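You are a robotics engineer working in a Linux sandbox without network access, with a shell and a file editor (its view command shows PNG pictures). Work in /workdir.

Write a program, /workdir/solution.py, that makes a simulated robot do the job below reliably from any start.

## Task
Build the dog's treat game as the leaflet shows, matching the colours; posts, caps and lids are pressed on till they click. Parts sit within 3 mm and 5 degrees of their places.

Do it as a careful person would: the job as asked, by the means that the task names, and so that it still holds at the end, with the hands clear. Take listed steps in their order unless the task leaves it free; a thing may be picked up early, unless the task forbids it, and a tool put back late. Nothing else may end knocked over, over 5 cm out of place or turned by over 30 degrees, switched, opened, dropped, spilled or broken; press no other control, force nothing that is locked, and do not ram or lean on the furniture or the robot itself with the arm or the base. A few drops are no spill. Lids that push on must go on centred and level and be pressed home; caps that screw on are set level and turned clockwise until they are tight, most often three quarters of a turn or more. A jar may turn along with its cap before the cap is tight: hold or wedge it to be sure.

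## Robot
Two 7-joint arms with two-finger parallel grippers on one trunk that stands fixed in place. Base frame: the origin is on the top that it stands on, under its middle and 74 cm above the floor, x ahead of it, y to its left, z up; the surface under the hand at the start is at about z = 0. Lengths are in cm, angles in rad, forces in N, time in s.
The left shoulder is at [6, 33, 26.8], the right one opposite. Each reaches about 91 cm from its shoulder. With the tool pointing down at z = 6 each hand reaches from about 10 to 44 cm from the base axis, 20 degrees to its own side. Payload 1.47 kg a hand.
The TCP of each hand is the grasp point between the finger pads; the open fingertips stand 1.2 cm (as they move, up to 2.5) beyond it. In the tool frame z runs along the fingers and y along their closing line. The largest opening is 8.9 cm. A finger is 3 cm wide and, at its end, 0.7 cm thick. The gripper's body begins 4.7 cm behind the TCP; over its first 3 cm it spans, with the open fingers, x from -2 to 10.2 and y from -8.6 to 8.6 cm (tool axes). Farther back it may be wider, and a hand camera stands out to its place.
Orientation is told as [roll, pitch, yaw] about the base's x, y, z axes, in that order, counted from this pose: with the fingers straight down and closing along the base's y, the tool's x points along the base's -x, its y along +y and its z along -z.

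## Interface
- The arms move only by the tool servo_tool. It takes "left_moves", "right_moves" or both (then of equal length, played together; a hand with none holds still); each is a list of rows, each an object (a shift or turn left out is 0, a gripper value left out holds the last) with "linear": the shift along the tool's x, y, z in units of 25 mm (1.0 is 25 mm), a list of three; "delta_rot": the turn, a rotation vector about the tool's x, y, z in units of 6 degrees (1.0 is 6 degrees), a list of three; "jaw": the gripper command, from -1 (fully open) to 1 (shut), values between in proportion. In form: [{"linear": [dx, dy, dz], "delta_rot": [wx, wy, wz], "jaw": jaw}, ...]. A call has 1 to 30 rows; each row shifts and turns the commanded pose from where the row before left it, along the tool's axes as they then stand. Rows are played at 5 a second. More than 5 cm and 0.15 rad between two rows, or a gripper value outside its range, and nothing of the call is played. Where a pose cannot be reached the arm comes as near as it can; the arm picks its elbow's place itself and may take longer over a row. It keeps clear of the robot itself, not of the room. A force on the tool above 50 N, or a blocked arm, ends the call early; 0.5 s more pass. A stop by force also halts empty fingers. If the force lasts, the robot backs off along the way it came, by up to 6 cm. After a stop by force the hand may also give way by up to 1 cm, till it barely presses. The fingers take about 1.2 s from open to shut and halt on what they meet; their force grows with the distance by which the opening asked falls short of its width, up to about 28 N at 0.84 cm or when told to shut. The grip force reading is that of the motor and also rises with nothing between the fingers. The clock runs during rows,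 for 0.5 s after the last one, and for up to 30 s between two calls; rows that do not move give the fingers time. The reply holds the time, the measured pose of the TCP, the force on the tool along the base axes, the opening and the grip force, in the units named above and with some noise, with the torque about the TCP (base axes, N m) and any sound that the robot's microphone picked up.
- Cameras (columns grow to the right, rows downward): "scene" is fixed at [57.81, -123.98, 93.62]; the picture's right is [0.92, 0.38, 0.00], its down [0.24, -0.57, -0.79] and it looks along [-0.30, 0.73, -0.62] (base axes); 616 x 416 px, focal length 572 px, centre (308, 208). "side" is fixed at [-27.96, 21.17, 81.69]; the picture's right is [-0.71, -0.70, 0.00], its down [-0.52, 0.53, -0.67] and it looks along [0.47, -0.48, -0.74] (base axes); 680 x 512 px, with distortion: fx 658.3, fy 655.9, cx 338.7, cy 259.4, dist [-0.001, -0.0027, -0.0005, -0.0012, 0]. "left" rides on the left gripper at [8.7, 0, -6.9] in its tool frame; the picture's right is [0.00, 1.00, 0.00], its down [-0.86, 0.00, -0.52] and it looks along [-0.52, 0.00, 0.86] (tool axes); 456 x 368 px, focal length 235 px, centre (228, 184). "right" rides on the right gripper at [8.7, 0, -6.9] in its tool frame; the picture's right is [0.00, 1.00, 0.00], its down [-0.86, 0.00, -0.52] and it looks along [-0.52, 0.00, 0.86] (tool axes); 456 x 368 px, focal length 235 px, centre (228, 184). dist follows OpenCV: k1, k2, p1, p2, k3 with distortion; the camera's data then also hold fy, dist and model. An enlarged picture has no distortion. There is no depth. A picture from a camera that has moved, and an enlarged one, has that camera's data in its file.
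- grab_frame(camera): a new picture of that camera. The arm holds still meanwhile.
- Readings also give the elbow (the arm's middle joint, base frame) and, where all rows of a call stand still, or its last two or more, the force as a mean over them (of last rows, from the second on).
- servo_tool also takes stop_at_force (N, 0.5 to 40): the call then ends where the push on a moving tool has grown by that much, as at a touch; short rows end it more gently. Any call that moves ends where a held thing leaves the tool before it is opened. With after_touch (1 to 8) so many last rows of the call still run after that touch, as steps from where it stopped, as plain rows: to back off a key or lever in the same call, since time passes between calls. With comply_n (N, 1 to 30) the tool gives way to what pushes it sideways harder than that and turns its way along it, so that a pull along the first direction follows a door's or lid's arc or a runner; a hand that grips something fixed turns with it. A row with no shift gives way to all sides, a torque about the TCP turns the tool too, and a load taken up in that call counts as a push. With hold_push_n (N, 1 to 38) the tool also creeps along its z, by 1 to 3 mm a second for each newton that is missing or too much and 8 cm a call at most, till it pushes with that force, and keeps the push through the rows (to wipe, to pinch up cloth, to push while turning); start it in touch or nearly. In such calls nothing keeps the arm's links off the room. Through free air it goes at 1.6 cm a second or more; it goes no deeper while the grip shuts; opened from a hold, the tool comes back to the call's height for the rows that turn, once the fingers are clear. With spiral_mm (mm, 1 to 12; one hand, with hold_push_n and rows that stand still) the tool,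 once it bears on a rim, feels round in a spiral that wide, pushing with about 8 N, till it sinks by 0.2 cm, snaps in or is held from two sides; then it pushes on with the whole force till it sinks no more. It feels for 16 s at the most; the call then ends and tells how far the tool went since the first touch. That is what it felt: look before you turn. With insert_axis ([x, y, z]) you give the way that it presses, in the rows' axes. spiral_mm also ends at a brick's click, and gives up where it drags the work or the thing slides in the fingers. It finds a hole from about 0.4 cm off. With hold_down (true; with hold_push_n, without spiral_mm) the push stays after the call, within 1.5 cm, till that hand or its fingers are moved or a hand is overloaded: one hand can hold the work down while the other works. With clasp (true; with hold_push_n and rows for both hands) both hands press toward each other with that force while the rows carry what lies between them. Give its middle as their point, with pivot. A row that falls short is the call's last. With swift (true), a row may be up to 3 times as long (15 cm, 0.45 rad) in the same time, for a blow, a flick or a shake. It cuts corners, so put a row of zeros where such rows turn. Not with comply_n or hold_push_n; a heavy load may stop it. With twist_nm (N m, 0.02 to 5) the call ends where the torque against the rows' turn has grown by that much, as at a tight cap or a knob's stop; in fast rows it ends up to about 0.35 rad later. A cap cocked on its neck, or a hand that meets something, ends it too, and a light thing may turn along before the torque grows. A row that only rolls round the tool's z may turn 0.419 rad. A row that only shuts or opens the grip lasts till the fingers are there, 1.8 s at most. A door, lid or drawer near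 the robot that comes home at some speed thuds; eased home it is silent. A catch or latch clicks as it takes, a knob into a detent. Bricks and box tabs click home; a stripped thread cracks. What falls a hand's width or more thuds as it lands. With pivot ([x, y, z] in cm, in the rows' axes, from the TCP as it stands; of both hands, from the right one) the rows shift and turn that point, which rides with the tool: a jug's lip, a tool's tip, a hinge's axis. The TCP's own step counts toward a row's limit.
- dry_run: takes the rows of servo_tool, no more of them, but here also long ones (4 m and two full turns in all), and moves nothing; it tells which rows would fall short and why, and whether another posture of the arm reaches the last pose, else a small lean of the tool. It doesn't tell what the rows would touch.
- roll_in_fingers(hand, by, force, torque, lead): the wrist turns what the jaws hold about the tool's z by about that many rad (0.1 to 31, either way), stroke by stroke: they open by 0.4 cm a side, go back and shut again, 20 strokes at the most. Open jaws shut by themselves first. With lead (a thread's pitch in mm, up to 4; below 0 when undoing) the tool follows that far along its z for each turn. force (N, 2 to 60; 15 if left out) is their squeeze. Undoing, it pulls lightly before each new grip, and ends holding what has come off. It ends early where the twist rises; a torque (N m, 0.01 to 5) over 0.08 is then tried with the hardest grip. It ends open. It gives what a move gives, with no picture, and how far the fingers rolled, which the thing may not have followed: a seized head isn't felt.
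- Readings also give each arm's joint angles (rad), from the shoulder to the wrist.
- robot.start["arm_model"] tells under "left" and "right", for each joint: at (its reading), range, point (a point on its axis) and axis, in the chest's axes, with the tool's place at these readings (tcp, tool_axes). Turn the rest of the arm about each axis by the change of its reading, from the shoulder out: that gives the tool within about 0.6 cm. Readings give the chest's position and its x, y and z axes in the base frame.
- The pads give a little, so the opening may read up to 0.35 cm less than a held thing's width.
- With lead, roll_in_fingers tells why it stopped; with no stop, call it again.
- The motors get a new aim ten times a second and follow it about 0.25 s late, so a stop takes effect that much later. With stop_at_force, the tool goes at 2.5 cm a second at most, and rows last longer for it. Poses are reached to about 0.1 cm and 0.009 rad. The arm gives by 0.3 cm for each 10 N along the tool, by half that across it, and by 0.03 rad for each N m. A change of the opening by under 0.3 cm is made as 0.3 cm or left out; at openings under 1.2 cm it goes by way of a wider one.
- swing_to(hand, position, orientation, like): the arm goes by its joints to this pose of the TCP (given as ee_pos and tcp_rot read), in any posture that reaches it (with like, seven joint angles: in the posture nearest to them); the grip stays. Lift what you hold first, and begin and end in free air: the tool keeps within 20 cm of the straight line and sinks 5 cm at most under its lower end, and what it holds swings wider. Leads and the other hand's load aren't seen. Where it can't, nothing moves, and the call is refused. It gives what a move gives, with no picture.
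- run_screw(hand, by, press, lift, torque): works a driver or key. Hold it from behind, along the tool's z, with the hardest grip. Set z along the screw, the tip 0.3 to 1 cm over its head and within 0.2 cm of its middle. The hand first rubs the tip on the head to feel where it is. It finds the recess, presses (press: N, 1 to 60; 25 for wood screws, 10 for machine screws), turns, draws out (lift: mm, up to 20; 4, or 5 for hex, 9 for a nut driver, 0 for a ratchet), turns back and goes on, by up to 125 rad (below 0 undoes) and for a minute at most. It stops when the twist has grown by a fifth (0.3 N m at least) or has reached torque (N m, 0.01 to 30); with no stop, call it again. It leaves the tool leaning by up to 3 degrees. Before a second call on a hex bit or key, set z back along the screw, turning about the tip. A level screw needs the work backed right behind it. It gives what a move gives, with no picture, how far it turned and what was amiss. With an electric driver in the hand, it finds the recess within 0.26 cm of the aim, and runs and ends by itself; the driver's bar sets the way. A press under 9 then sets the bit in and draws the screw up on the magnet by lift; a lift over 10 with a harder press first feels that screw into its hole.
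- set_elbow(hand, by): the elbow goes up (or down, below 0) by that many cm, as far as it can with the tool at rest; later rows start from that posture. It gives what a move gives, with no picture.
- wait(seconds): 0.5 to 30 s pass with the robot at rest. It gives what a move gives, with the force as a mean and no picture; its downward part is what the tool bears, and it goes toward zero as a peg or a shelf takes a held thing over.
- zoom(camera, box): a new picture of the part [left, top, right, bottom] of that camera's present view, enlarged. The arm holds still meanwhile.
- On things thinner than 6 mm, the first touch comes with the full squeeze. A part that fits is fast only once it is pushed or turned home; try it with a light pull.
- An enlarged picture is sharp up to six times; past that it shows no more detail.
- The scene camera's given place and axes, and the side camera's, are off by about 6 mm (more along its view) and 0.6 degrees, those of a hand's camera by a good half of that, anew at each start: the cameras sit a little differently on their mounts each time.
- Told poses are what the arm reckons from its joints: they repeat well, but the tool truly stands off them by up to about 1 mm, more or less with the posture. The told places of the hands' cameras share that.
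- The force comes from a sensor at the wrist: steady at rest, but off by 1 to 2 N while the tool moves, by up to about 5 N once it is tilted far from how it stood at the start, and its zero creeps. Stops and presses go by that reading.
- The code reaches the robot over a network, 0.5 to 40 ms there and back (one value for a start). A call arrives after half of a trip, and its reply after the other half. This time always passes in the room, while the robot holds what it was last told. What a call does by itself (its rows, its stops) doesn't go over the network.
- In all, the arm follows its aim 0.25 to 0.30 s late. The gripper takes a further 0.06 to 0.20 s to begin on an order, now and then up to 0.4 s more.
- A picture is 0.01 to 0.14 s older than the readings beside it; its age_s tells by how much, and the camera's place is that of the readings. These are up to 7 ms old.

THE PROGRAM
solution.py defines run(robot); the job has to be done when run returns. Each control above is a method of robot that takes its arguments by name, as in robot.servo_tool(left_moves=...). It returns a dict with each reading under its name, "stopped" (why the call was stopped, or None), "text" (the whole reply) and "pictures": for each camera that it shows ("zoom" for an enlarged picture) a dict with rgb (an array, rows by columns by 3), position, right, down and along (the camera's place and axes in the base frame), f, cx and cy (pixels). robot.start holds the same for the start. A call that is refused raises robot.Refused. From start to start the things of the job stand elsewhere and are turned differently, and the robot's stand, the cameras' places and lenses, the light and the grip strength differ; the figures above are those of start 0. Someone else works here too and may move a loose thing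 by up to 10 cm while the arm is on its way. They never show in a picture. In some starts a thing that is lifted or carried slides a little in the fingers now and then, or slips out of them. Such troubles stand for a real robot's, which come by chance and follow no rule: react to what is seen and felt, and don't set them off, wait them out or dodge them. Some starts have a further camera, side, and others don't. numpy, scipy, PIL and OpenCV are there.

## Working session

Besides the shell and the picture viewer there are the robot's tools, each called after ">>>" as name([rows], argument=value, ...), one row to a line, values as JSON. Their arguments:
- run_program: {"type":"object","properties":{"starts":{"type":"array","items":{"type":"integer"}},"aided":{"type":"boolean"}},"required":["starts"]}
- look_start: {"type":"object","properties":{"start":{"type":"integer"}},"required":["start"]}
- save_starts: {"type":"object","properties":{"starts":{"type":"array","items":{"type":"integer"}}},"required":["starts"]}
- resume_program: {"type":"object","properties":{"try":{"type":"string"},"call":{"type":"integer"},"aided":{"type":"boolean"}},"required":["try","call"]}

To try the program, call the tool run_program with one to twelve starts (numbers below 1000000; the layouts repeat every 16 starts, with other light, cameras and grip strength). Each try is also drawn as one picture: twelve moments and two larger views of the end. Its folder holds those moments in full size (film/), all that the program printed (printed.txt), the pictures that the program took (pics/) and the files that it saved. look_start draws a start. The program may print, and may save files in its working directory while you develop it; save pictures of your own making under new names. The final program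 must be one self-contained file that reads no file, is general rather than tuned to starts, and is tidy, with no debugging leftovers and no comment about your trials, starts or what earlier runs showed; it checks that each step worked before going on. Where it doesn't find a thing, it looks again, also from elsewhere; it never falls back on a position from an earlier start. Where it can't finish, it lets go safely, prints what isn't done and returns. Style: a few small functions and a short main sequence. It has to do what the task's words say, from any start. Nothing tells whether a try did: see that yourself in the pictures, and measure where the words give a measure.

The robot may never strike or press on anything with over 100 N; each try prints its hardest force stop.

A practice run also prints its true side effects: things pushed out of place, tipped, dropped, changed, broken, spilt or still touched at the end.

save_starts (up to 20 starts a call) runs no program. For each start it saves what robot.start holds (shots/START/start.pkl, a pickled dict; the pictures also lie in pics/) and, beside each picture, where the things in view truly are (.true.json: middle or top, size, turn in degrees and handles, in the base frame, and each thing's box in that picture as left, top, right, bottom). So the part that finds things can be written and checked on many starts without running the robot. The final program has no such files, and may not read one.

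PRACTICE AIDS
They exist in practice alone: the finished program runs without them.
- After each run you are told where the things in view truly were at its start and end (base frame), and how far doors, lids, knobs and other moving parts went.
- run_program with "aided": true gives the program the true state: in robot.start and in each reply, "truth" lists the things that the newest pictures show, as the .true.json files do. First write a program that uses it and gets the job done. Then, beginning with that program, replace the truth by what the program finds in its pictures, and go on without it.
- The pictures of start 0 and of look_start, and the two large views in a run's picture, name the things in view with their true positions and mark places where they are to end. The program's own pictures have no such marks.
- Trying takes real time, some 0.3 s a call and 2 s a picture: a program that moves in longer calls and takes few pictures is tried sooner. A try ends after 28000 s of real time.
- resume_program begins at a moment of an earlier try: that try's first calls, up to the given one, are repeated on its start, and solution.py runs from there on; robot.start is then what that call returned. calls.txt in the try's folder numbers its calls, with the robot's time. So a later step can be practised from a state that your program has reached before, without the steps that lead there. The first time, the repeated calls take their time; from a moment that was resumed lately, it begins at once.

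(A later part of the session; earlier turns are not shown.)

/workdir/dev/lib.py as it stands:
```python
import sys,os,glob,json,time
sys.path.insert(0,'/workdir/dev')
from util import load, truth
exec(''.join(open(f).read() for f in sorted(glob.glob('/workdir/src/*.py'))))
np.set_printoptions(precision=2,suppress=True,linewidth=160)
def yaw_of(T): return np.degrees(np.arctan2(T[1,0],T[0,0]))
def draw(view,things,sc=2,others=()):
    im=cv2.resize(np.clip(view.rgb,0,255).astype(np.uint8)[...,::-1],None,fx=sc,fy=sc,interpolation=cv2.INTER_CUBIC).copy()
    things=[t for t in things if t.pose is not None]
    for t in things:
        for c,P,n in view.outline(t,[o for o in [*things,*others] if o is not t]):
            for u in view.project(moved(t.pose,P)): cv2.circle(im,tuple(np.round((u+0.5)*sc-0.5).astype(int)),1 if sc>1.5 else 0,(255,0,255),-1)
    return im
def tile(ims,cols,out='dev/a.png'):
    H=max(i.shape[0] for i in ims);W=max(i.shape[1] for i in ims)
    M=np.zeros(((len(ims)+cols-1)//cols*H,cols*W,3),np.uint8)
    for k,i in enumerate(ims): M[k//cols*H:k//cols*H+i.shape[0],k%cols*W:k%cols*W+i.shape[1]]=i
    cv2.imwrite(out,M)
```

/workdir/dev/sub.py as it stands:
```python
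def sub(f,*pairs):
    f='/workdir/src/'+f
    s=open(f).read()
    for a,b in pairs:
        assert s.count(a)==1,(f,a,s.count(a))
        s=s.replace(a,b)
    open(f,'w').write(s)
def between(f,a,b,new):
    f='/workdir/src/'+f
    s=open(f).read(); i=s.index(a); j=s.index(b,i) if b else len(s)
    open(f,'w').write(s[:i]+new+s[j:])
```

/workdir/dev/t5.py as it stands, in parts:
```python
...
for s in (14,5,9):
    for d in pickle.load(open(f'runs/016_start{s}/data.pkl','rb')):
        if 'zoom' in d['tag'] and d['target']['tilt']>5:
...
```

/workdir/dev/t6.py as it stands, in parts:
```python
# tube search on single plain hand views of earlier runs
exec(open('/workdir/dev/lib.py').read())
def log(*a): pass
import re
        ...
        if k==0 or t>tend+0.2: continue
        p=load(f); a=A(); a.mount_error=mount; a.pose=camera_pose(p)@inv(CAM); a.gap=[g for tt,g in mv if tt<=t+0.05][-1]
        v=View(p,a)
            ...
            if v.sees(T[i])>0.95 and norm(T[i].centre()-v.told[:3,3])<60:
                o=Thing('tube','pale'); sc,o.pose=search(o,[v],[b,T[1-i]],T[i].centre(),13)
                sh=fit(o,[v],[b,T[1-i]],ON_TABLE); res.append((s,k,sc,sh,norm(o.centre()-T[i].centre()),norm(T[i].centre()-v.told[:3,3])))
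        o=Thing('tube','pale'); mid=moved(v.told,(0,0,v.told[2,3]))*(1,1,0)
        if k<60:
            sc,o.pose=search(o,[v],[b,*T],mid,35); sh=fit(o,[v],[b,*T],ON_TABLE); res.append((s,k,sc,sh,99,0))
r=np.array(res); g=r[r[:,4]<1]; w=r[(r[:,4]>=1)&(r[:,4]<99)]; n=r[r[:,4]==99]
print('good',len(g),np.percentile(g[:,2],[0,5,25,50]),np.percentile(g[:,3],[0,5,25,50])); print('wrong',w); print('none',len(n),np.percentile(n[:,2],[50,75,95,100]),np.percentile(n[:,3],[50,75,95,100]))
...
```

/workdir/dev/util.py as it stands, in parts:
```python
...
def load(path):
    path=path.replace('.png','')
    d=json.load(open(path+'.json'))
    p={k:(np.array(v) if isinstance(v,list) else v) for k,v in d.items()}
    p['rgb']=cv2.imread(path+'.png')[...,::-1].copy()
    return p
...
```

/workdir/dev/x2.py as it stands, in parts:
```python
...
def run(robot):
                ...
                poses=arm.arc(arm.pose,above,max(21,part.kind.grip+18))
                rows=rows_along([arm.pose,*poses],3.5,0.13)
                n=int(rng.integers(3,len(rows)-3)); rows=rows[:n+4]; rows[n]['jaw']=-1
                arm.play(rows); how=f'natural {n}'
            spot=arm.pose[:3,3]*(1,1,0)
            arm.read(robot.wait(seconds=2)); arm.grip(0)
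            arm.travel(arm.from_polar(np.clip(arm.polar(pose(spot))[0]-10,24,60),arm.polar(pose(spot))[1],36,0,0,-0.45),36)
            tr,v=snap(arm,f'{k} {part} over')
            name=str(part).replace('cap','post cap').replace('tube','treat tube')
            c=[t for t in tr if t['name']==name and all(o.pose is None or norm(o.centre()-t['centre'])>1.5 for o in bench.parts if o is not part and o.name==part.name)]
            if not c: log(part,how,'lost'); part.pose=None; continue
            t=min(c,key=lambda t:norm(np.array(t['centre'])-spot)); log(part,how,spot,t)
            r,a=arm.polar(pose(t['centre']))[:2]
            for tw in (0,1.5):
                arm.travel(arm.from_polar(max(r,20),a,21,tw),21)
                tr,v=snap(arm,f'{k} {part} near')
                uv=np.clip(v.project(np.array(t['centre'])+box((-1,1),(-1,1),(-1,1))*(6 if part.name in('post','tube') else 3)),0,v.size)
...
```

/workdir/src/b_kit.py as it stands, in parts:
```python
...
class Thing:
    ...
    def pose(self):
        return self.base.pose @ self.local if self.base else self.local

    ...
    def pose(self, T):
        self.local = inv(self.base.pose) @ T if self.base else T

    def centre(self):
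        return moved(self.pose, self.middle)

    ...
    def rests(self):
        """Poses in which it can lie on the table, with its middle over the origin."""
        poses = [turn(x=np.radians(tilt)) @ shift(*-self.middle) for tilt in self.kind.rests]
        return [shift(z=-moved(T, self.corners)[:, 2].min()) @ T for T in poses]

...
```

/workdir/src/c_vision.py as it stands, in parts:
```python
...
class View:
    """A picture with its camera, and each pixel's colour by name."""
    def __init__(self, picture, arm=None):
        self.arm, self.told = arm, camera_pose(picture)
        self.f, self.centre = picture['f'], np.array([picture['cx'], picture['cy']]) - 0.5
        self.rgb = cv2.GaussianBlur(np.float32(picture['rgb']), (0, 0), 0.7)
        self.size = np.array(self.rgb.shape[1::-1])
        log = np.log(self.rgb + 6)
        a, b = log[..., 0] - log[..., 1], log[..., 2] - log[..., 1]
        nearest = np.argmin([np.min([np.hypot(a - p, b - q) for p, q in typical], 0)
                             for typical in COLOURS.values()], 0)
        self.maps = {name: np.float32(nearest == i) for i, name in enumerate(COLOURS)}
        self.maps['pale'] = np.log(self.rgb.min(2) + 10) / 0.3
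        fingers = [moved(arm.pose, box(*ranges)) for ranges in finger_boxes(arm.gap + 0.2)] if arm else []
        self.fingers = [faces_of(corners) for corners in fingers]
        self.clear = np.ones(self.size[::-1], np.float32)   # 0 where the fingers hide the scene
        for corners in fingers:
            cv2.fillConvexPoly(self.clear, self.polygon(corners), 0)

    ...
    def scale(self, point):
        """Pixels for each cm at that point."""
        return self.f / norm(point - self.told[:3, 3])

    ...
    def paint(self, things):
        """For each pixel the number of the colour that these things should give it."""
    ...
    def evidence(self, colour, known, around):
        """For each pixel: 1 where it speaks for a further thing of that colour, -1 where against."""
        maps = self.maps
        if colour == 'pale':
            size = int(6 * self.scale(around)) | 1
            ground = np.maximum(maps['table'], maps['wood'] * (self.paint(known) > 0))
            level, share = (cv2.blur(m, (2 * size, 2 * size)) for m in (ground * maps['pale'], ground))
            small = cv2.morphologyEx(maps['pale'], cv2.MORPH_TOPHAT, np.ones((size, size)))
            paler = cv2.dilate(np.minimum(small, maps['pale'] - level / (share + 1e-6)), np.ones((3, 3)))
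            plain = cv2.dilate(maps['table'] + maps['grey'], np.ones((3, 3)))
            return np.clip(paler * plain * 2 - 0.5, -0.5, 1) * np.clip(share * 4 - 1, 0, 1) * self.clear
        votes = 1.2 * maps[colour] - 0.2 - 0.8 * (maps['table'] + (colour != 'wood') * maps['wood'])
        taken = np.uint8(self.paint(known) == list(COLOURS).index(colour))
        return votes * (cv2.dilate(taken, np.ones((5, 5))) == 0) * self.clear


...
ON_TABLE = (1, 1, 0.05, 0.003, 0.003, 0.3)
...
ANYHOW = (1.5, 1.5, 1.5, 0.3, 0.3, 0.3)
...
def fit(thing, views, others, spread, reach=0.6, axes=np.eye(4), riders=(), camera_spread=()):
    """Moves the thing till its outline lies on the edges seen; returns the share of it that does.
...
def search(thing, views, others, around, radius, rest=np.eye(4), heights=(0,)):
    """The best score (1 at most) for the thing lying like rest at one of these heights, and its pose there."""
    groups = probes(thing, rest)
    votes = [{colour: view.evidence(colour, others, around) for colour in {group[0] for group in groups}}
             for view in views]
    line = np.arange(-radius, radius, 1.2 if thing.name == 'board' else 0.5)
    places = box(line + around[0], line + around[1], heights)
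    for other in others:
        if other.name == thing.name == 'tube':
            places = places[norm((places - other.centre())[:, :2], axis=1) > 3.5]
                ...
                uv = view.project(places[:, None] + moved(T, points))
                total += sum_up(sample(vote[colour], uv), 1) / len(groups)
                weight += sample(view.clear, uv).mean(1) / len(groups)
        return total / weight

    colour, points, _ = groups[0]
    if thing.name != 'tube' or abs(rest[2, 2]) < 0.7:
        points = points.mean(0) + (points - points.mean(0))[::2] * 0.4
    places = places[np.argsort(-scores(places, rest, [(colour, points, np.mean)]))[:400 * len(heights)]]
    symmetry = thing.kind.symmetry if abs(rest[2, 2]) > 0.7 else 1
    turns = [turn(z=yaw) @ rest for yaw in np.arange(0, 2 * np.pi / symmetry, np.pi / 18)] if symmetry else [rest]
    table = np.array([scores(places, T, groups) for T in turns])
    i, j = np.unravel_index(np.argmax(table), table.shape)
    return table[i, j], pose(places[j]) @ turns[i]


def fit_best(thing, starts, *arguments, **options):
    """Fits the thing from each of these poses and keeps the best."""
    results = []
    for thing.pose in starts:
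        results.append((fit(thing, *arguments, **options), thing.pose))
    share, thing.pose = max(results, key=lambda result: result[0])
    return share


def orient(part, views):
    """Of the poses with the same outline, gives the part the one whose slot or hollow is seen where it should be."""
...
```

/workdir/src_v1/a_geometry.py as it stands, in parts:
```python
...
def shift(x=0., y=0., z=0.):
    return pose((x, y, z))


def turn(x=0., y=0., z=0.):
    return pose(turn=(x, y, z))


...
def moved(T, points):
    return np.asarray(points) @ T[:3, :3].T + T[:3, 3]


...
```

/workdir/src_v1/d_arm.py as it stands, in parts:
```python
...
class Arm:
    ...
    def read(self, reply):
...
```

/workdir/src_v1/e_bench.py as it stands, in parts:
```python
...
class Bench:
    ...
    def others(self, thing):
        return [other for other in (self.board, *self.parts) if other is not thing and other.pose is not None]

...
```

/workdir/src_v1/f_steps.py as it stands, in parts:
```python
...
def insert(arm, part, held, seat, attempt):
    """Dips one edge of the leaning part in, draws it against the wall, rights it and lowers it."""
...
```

View /workdir/dev/a.png

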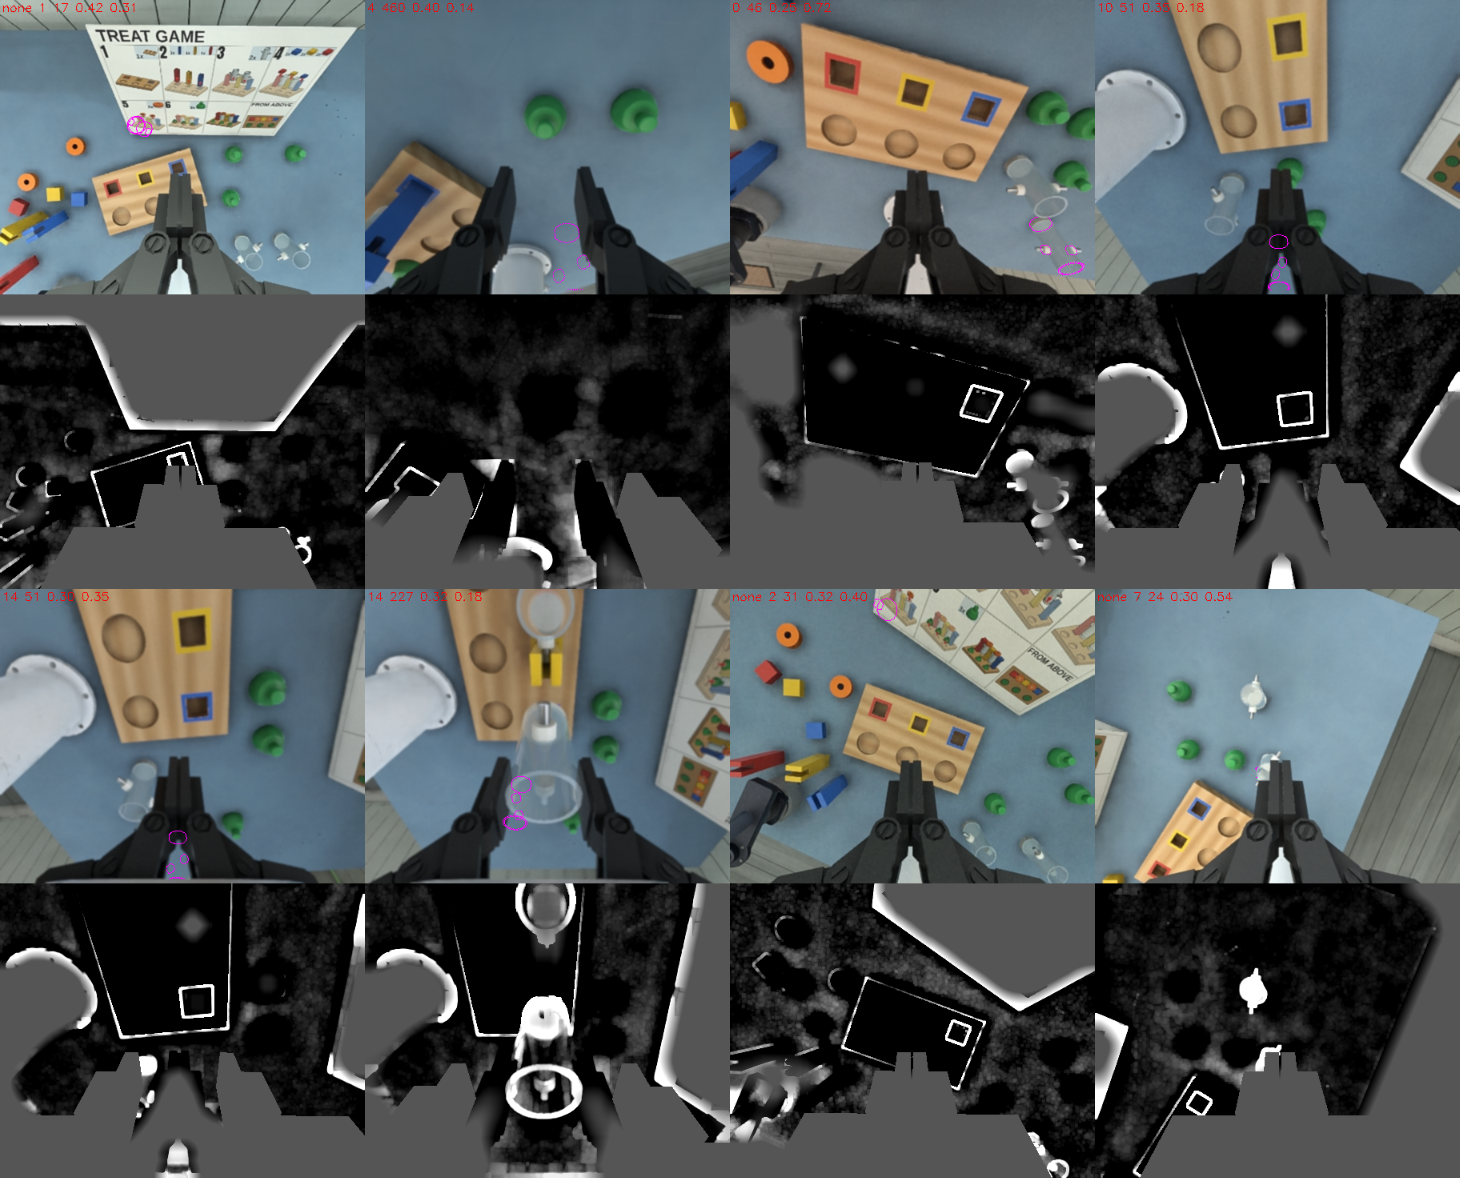

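```bash
cd /workdir && python3 - <<'E'
import sys; sys.path.insert(0,'dev')
from sub import *
between('c_vision.py',"            size = int(6 * self.scale(around)) | 1","        votes = 1.2","""            size = int(6 * self.scale(around)) | 1
            window, ground = np.ones((size, size)), np.maximum(maps['table'], maps['wood'] * (self.paint(known) > 0))
            level, share = (cv2.blur(m, (2 * size, 2 * size)) for m in (ground * maps['pale'], ground))
            large = cv2.dilate(np.uint8(cv2.blur(np.maximum(ground, 1 - self.clear), (size, size)) < 0.2), window)
            paler = np.minimum(cv2.morphologyEx(maps['pale'], cv2.MORPH_TOPHAT, window),
                               maps['pale'] - level / (share + 1e-6)) * (maps['table'] + maps['grey']) * (1 - large)
            return np.clip(cv2.dilate(paler, np.ones((3, 3))) * 2 - 0.5, -0.5, 1) * self.clear
""")
sub('c_vision.py',("""        for corners in fingers:
            cv2""","""        for corners in fingers and [*fingers, np.vstack(fingers[2::3])]:
            cv2"""))
E
python3 dev/t6.py
cat > dev/t7.py <<'E'
# 6-DoF location of fallen parts from the saved views
exec(open('/workdir/dev/lib.py').read())
import pickle
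def log(*a): print('     ',*a)
class A: pass
def V(d):
    a=A(); a.pose,a.gap,a.mount_error=d['pose'],d['gap'],d['mount']; return View(d['pic'],a)
ims=[]
for s in (14,5,9):
    D=pickle.load(open(f'runs/016_start{s}/data.pkl','rb'))
    for k in range(13):
        G=[d for d in D if d['tag'].startswith(f'{k} ')]
        if len(G)<5: continue
        t=G[2]['target']; w=G[0]['tag'].split()[1:-1]
        part=Thing(w[-1],w[0] if len(w)>1 else 'pale'); b=Thing('board','wood'); b.pose=G[0]['board']; others=[b]
        for q in G[0]['truth']:
            n=q['name'].replace('post cap','cap').replace('treat tube','pale tube').split()
            if len(n)==2 and norm(np.array(q['centre'])-t['centre'])>1:
                o=Thing(n[1],n[0]); o.pose=pose(q['centre'],(0,0,np.radians(q['yaw'])))@turn(x=np.radians(q['tilt']))@shift(*-o.middle); others.append(o)
        t0=time.time(); views=[V(G[i]) for i in (0,2,4)]
        c=np.array(t['centre'])*(1,1,0)
        sc,T=max((search(part,views[:1],others,c,30,r) for r in part.rests()),key=lambda r:r[0]); c1=moved(T,part.middle)
        st=[search(part,views,others,c1,7,r,np.arange(0,4,0.9)) for r in part.rests()]
        sh=[]
        for x in st: part.pose=x[1]; sh.append(fit(part,views,others,ANYHOW,reach=1.2))
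        share=fit_best(part,[x[1] for x in st],views,others,ANYHOW,reach=1.2); orient(part,views[1:])
        print(s,k,part,f'first {sc:.2f} off {norm((c1-c)[:2]):.1f}',np.array([x[0] for x in st]),np.array(sh),'err',part.centre()-t['centre'],'tilt',round(np.degrees(np.arccos(part.pose[2,2]))),t['tilt'],f'{time.time()-t0:.1f}s')
        ims.append(cv2.resize(draw(views[1],[part],1,others),(304,245)))
tile(ims,5)
E
python3 dev/t7.py
```

```text
good 30 [0.29 0.35 0.5  0.6 ] [0.55 0.62 0.68 0.73]
wrong [[  0.    24.     0.13   0.3    6.67  41.56]
 [  0.    24.    -0.08   0.2   15.27  43.71]
 [  0.    31.     0.06   0.    15.21  48.17]
 [  0.    46.     0.03   0.    13.89  36.06]
 [  0.    46.     0.     0.    14.16  51.85]
 [  0.   182.     0.01   0.14   5.04  41.43]
 [  0.   182.     0.     0.    14.33  45.49]
 [  0.   188.     0.08   0.05   6.12  22.69]
 [  0.   191.     0.02   0.1    5.16  41.45]
 [  0.   191.     0.     0.    16.4   45.61]
 [  0.   196.     0.08   0.08   6.43  22.69]
 [  0.   200.     0.02   0.17   5.    41.43]
 [  0.   200.     0.     0.    16.71  45.64]
 [  0.   205.     0.07   0.09   6.05  22.73]
 [  0.   208.     0.01   0.14   4.99  41.46]
 [  0.   208.     0.     0.    11.66  45.55]]
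none 99 [0.21 0.26 0.37 0.46] [0.2  0.27 0.53 0.64]
[[ 1.   17.    0.26  0.48 99.    0.  ]
 [ 4.   17.    0.26  0.35 99.    0.  ]
 [ 0.   55.    0.23  0.36 99.    0.  ]
 [14.   31.    0.32  0.39 99.    0.  ]
 [ 2.   31.    0.28  0.48 99.    0.  ]
 [ 5.   17.    0.25  0.64 99.    0.  ]
 [ 5.   24.    0.28  0.62 99.    0.  ]
 [ 6.   17.    0.21  0.48 99.    0.  ]
 [ 7.   24.    0.3   0.54 99.    0.  ]
 [ 8.   17.    0.24  0.35 99.    0.  ]
 [ 8.   37.    0.22  0.34 99.    0.  ]
 [ 9.   17.    0.27  0.61 99.    0.  ]]
[]
      orient tube [0. 0. 0. 0.]
14 0 tube first 0.49 off 2.5 [0.64 0.77 0.67] [0.17 0.62 0.26] err [-0.02  0.02 -0.07] tilt 90 90 3.8s
      orient yellow cap [0.   0.   0.38 0.38]
14 1 yellow cap first 0.60 off 0.5 [0.81 0.75] [0.75 0.58] err [ 0.01 -0.    0.11] tilt 176 180 3.1s
      orient tube [0. 0. 0. 0.]
14 2 tube first 0.62 off 0.0 [0.7  0.82 0.68] [0.16 0.7  0.14] err [-0.02  0.02 -0.01] tilt 89 90 3.5s
      orient blue post [ 0.    0.38  0.   -0.13]
14 3 blue post first 0.59 off 0.5 [0.55 0.76] [0.24 0.86] err [ 0.05 -0.03  0.03] tilt 104 104 1.4s
      orient yellow post [ 0.02 -0.02  0.03 -0.05]
14 4 yellow post first 0.62 off 0.5 [0.7  0.79] [0.14 0.41] err [ 0.21  0.1  -0.58] tilt 80 69 1.5s
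      orient orange lid [0.   0.   0.37 0.36]
14 6 orange lid first 0.60 off 0.5 [0.6  0.69] [1.   0.75] err [0.07 0.02 0.21] tilt 179 180 1.5s
      orient green cup [0. 0. 0. 0.]
14 7 green cup first 0.62 off 0.5 [0.82 0.82 0.77] [0.34 0.76 0.35] err [ 0.06 -0.07  0.08] tilt 114 117 2.9s
      orient green cup [0. 0. 0. 0.]
14 9 green cup first 0.62 off 0.0 [0.83 0.77 0.77] [1.   0.91 0.97] err [ 0.03  0.05 -0.14] tilt 4 0 2.7s
      orient orange lid [ 0.    0.   -0.13 -0.12]
14 10 orange lid first 0.62 off 0.5 [0.68 0.73] [0.92 0.84] err [0.06 0.   0.21] tilt 1 0 1.5s
      orient yellow post [-0.   -0.12  0.01 -0.11]
5 0 yellow post first 0.61 off 4.3 [0.63 0.78] [0.04 0.94] err [-0.04  0.01 -0.03] tilt 90 90 1.4s
      orient green cup [0. 0. 0. 0.]
5 1 green cup first 0.62 off 0.7 [0.83 0.79 0.83] [1.   0.82 0.89] err [-0.03 -0.02 -0.25] tilt 3 0 2.5s
      orient tube [0. 0. 0. 0.]
9 2 tube first 0.59 off 2.2 [0.61 0.7  0.63] [0.15 0.61 0.18] err [-0.   -0.01 -0.01] tilt 91 90 7.8s
      orient tube [0. 0. 0. 0.]
9 3 tube first 0.61 off 0.0 [0.6  0.69 0.62] [0.14 0.62 0.16] err [-0.01 -0.1  -0.01] tilt 91 90 4.3s
```

```bash
cd /workdir && python3 - <<'E'
import sys; sys.path.insert(0,'dev')
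from sub import *
between('c_vision.py',"            size = int(6 * self.scale(around)) | 1","        votes = 1.2","""            size = min(int(6 * self.scale(around)), 125) | 1
            usual = cv2.medianBlur(np.uint8(maps['pale'] * 12), 2 * size + 1) / 12
            small = cv2.morphologyEx(maps['pale'], cv2.MORPH_TOPHAT, np.ones((size, size)))
            paler = np.float32(np.minimum(small, maps['pale'] - usual)) * (maps['table'] + maps['grey'])
            return np.clip(cv2.dilate(paler, np.ones((3, 3))) * 2 - 0.5, -0.5, 1) * self.clear
""")
E
python3 dev/t6.py
cat > dev/t6v.py <<'E'
import sys
s=open('dev/t6.py').read()
s=s.replace("        p=load(f);","        if (s,k) not in %s: continue\n        p=load(f);"%sys.argv[1])
s=s.replace("res.append((s,k,sc,sh,norm(o.centre()-T[i].centre()),norm(T[i].centre()-v.told[:3,3])))","show(v,o,[b,T[1-i]],f'{s} {k} {sc:.2f} {sh:.2f}') if norm(o.centre()-T[i].centre())>1 or sc<0.3 else 0")
s=s.replace("res.append((s,k,sc,sh,99,0))","show(v,o,[b,*T],f'none {s} {k} {sc:.2f} {sh:.2f}') if sh>0.3 and sc>0.2 else 0")
s=s.replace("res=[]","""ims=[]
def show(v,o,others,txt):
    im=draw(v,[o],1,others); e=v.evidence('pale',others,o.centre()); cv2.putText(im,txt,(2,14),0,0.5,(0,0,255),1)
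    ims.append(cv2.resize(np.vstack([im,cv2.cvtColor(np.uint8((e+0.5)*170),cv2.COLOR_GRAY2BGR)]),None,fx=0.7,fy=0.7))""")
s=s[:s.index('r=np.array(res)')]+'tile(ims[:8],4)\n'
exec(s)
E
```

```text
good 46 [0.33 0.4  0.54 0.6 ] [0.55 0.56 0.67 0.74]
wrong []
none 99 [0.48 0.52 0.54 0.57] [0.22 0.26 0.34 0.54]
[[ 1.   28.    0.45  0.43 99.    0.  ]
 [ 0.   28.    0.51  0.32 99.    0.  ]
 [ 0.   51.    0.36  0.34 99.    0.  ]
 [10.   31.    0.5   0.34 99.    0.  ]
 [ 2.   37.    0.53  0.36 99.    0.  ]
 [ 5.   24.    0.52  0.31 99.    0.  ]
 [ 5.   52.    0.55  0.34 99.    0.  ]
 [ 7.   24.    0.33  0.54 99.    0.  ]]
[]
```

```bash
cd /workdir && python3 dev/t6v.py "[(1,28),(0,28),(0,51),(10,31),(2,37),(5,24),(5,52),(0,24),(0,188)]"
```

```text
(no output)
```

View /workdir/dev/a.png

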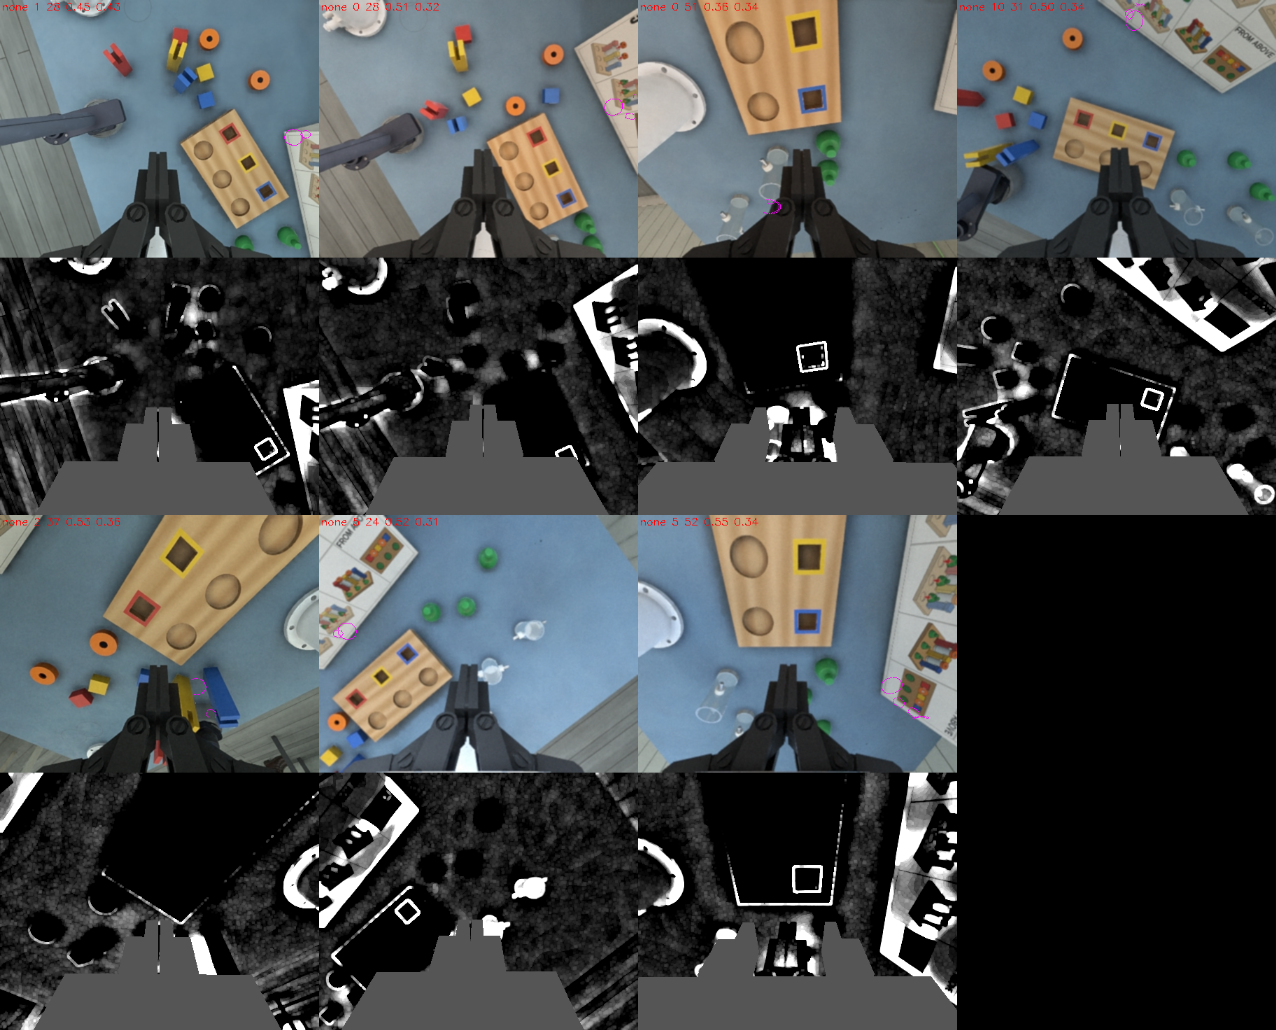

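```bash
cd /workdir && python3 - <<'E'
import sys; sys.path.insert(0,'dev')
from sub import *
between('c_vision.py',"            size = min(int(6 * self.scale(around)), 125) | 1","        votes = 1.2","""            scale, pale = self.scale(around), maps['pale']
            usual = cv2.medianBlur(np.uint8(pale * 12), min(int(12 * scale), 250) | 1) / np.float32(12)
            white = np.uint8(pale > np.median(pale[self.clear > 0]) + 1.2)
            _, labels, stats, _ = cv2.connectedComponentsWithStats(white)
            large = cv2.dilate(white * (stats[labels, cv2.CC_STAT_AREA] > 90 * scale ** 2), np.ones((5, 5)))
            paler = (pale - usual) * (maps['table'] + maps['grey']) * (1 - large)
            return np.clip(cv2.dilate(paler, np.ones((3, 3))) * 2 - 0.5, -0.5, 1) * self.clear
""")
sub('c_vision.py',('''"""The best score (1 at most) for the thing lying like rest at one of these heights, and its pose there."""''',
'''"""Yields the likeliest poses of the thing lying like rest at one of these heights, best first."""'''),
("""    i, j = np.unravel_index(np.argmax(table), table.shape)
    return table[i, j], pose(places[j]) @ turns[i]
""","""    least = max(0.2, 0.7 * table.max())
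    log('   search', thing, table.max())  #D
    for _ in range(3):
        i, j = np.unravel_index(np.argmax(table), table.shape)
        if table[i, j] > least:
            yield pose(places[j]) @ turns[i]
        table[:, norm(places - places[j], axis=1) < 5] = 0
"""),
("[:400 * len(heights)]","[:500 * len(heights)]"),
("""    results = []
    for thing.pose in starts:""","""    results = [(0., thing.pose)]
    for thing.pose in list(starts):"""))
s=open('dev/t6.py').read()
s=s.replace("sc,o.pose=search(o,[v],[b,T[1-i]],T[i].centre(),13)\n                sh=fit(o,[v],[b,T[1-i]],ON_TABLE)","o.pose=np.eye(4); sh=fit_best(o,search(o,[v],[b,T[1-i]],T[i].centre(),35),[v],[b,T[1-i]],ON_TABLE); sc=LAST[-1]")
s=s.replace("sc,o.pose=search(o,[v],[b,*T],mid,35); sh=fit(o,[v],[b,*T],ON_TABLE)","o.pose=np.eye(4); sh=fit_best(o,search(o,[v],[b,*T],mid,35),[v],[b,*T],ON_TABLE); sc=LAST[-1]")
s=s.replace("def log(*a): pass","def log(*a):\n    global LAST; LAST=a")
open('dev/t6.py','w').write(s)
E
python3 dev/t6.py
python3 - <<'E'
exec(open('/workdir/dev/lib.py').read())
for run in sorted(glob.glob('runs/01[04]_start*')):
    f=sorted(glob.glob(run+'/pics/*_right.png'))
    if len(f)<4: continue
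    v=View(load(f[3])); l=np.log(v.rgb+6); a,b=l[...,0]-l[...,1],l[...,2]-l[...,1]
    m=(b-a>0.1)&(b-a<0.6)&(v.rgb.max(2)>70)&(a>-0.35)
    w=(v.rgb.min(2)>170)&(abs(b-a)<0.15)
    print(run[5:],np.percentile(a[m],[10,50,90]),np.percentile(b[m],[10,50,90]),round(v.maps['table'][m].mean(),2),'white',np.array([np.median(a[w]),np.median(b[w])]) if w.any() else '')
E
```

```text
good 46 [0.33 0.42 0.54 0.6 ] [0.55 0.56 0.67 0.74]
wrong []
none 99 [0.33 0.43 0.51 0.53] [0.24 0.29 0.63 0.7 ]
[[ 1.   17.    0.26  0.54 99.    0.  ]
 [ 4.   17.    0.23  0.3  99.    0.  ]
 [ 4.   56.    0.33  0.34 99.    0.  ]
 [ 0.   24.    0.48  0.38 99.    0.  ]
 [ 0.   28.    0.51  0.32 99.    0.  ]
 [ 0.   51.    0.37  0.34 99.    0.  ]
 [10.   17.    0.35  0.31 99.    0.  ]
 [14.   31.    0.32  0.39 99.    0.  ]
 [14.   51.    0.39  0.34 99.    0.  ]
 [ 2.   17.    0.25  0.7  99.    0.  ]
 [ 2.   37.    0.53  0.36 99.    0.  ]
 [ 2.   55.    0.28  0.3  99.    0.  ]
 [ 5.   17.    0.26  0.64 99.    0.  ]
 [ 5.   24.    0.29  0.62 99.    0.  ]
 [ 5.   31.    0.29  0.32 99.    0.  ]
 [ 5.   56.    0.23  0.34 99.    0.  ]
 [ 6.   17.    0.25  0.69 99.    0.  ]
 [ 6.   24.    0.48  0.35 99.    0.  ]
 [ 7.   24.    0.33  0.54 99.    0.  ]
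 [ 8.   17.    0.33  0.7  99.    0.  ]
 [ 8.   31.    0.38  0.31 99.    0.  ]
 [ 8.   37.    0.28  0.34 99.    0.  ]
 [ 8.   56.    0.28  0.31 99.    0.  ]
 [ 9.   17.    0.3   0.68 99.    0.  ]]
[]
010_start1 [-0.24 -0.22 -0.17] [0.1  0.11 0.12] 0.96 white [-0.03 -0.05]
010_start10 [-0.23 -0.21 -0.15] [0.11 0.13 0.14] 0.91 white [-0.02 -0.02]
010_start11 [-0.24 -0.21 -0.11] [0.12 0.17 0.18] 0.9 white [-0.01 -0.  ]
010_start12 [-0.22 -0.2  -0.15] [0.1  0.12 0.14] 0.91 white [-0.02 -0.03]
010_start2 [-0.23 -0.21 -0.18] [0.06 0.08 0.09] 0.97 white [-0.03 -0.04]
010_start3 [-0.2  -0.15 -0.13] [0.1  0.12 0.14] 0.96 white [ 0.02 -0.04]
010_start4 [-0.22 -0.2  -0.15] [0.09 0.1  0.12] 0.92 white [-0.01 -0.05]
010_start5 [-0.25 -0.21 -0.09] [0.09 0.16 0.19] 0.85 white [-0.02 -0.01]
010_start6 [-0.18 -0.16 -0.14] [0.07 0.08 0.09] 0.96 white [-0.   -0.01]
010_start7 [-0.21 -0.19 -0.16] [0.06 0.08 0.09] 0.96 white [ 0.01 -0.08]
010_start8 [-0.26 -0.23 -0.09] [0.07 0.19 0.21] 0.76 white [-0.04  0.03]
010_start9 [-0.25 -0.23 -0.19] [0.12 0.14 0.16] 0.96 white [-0.04 -0.01]
014_start0 [-0.14 -0.11 -0.09] [0.05 0.06 0.08] 0.4 white [ 0.03 -0.03]
014_start10 [-0.23 -0.21 -0.16] [0.11 0.13 0.14] 0.92 white [-0.02 -0.03]
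014_start14 [-0.23 -0.21 -0.17] [0.11 0.13 0.15] 0.93 white [-0.03  0.03]
014_start2 [-0.23 -0.21 -0.18] [0.06 0.08 0.09] 0.96 white [-0.02 -0.09]
014_start5 [-0.24 -0.21 -0.1 ] [0.1  0.15 0.18] 0.88 white [-0.02 -0.01]
014_start6 [-0.18 -0.16 -0.14] [0.07 0.08 0.09] 0.95 white [ 0.03 -0.07]
014_start7 [-0.2  -0.18 -0.16] [0.06 0.08 0.09] 0.96 white [-0.   -0.02]
014_start8 [-0.26 -0.24 -0.09] [0.07 0.19 0.21] 0.75 white [-0.04  0.03]
014_start9 [-0.24 -0.22 -0.15] [0.12 0.14 0.16] 0.91 white [-0.04 -0.01]
```

```bash
cd /workdir && python3 - <<'E'
import sys; sys.path.insert(0,'dev')
from sub import *
sub('c_vision.py',("""        nearest = np.argmin(""","""        table = np.hypot(a + 0.19, b - 0.12) < 0.13
        if table.mean() > 0.2:      # the table's known hue takes out the camera's colour cast
            a, b = a - np.median(a[table]) - 0.2, b - np.median(b[table]) + 0.12
        nearest = np.argmin("""))
E
python3 dev/t6v.py "[(2,17),(5,17),(5,24),(8,17),(0,28),(2,37),(6,24),(7,24)]"
```

```text
(no output)
```

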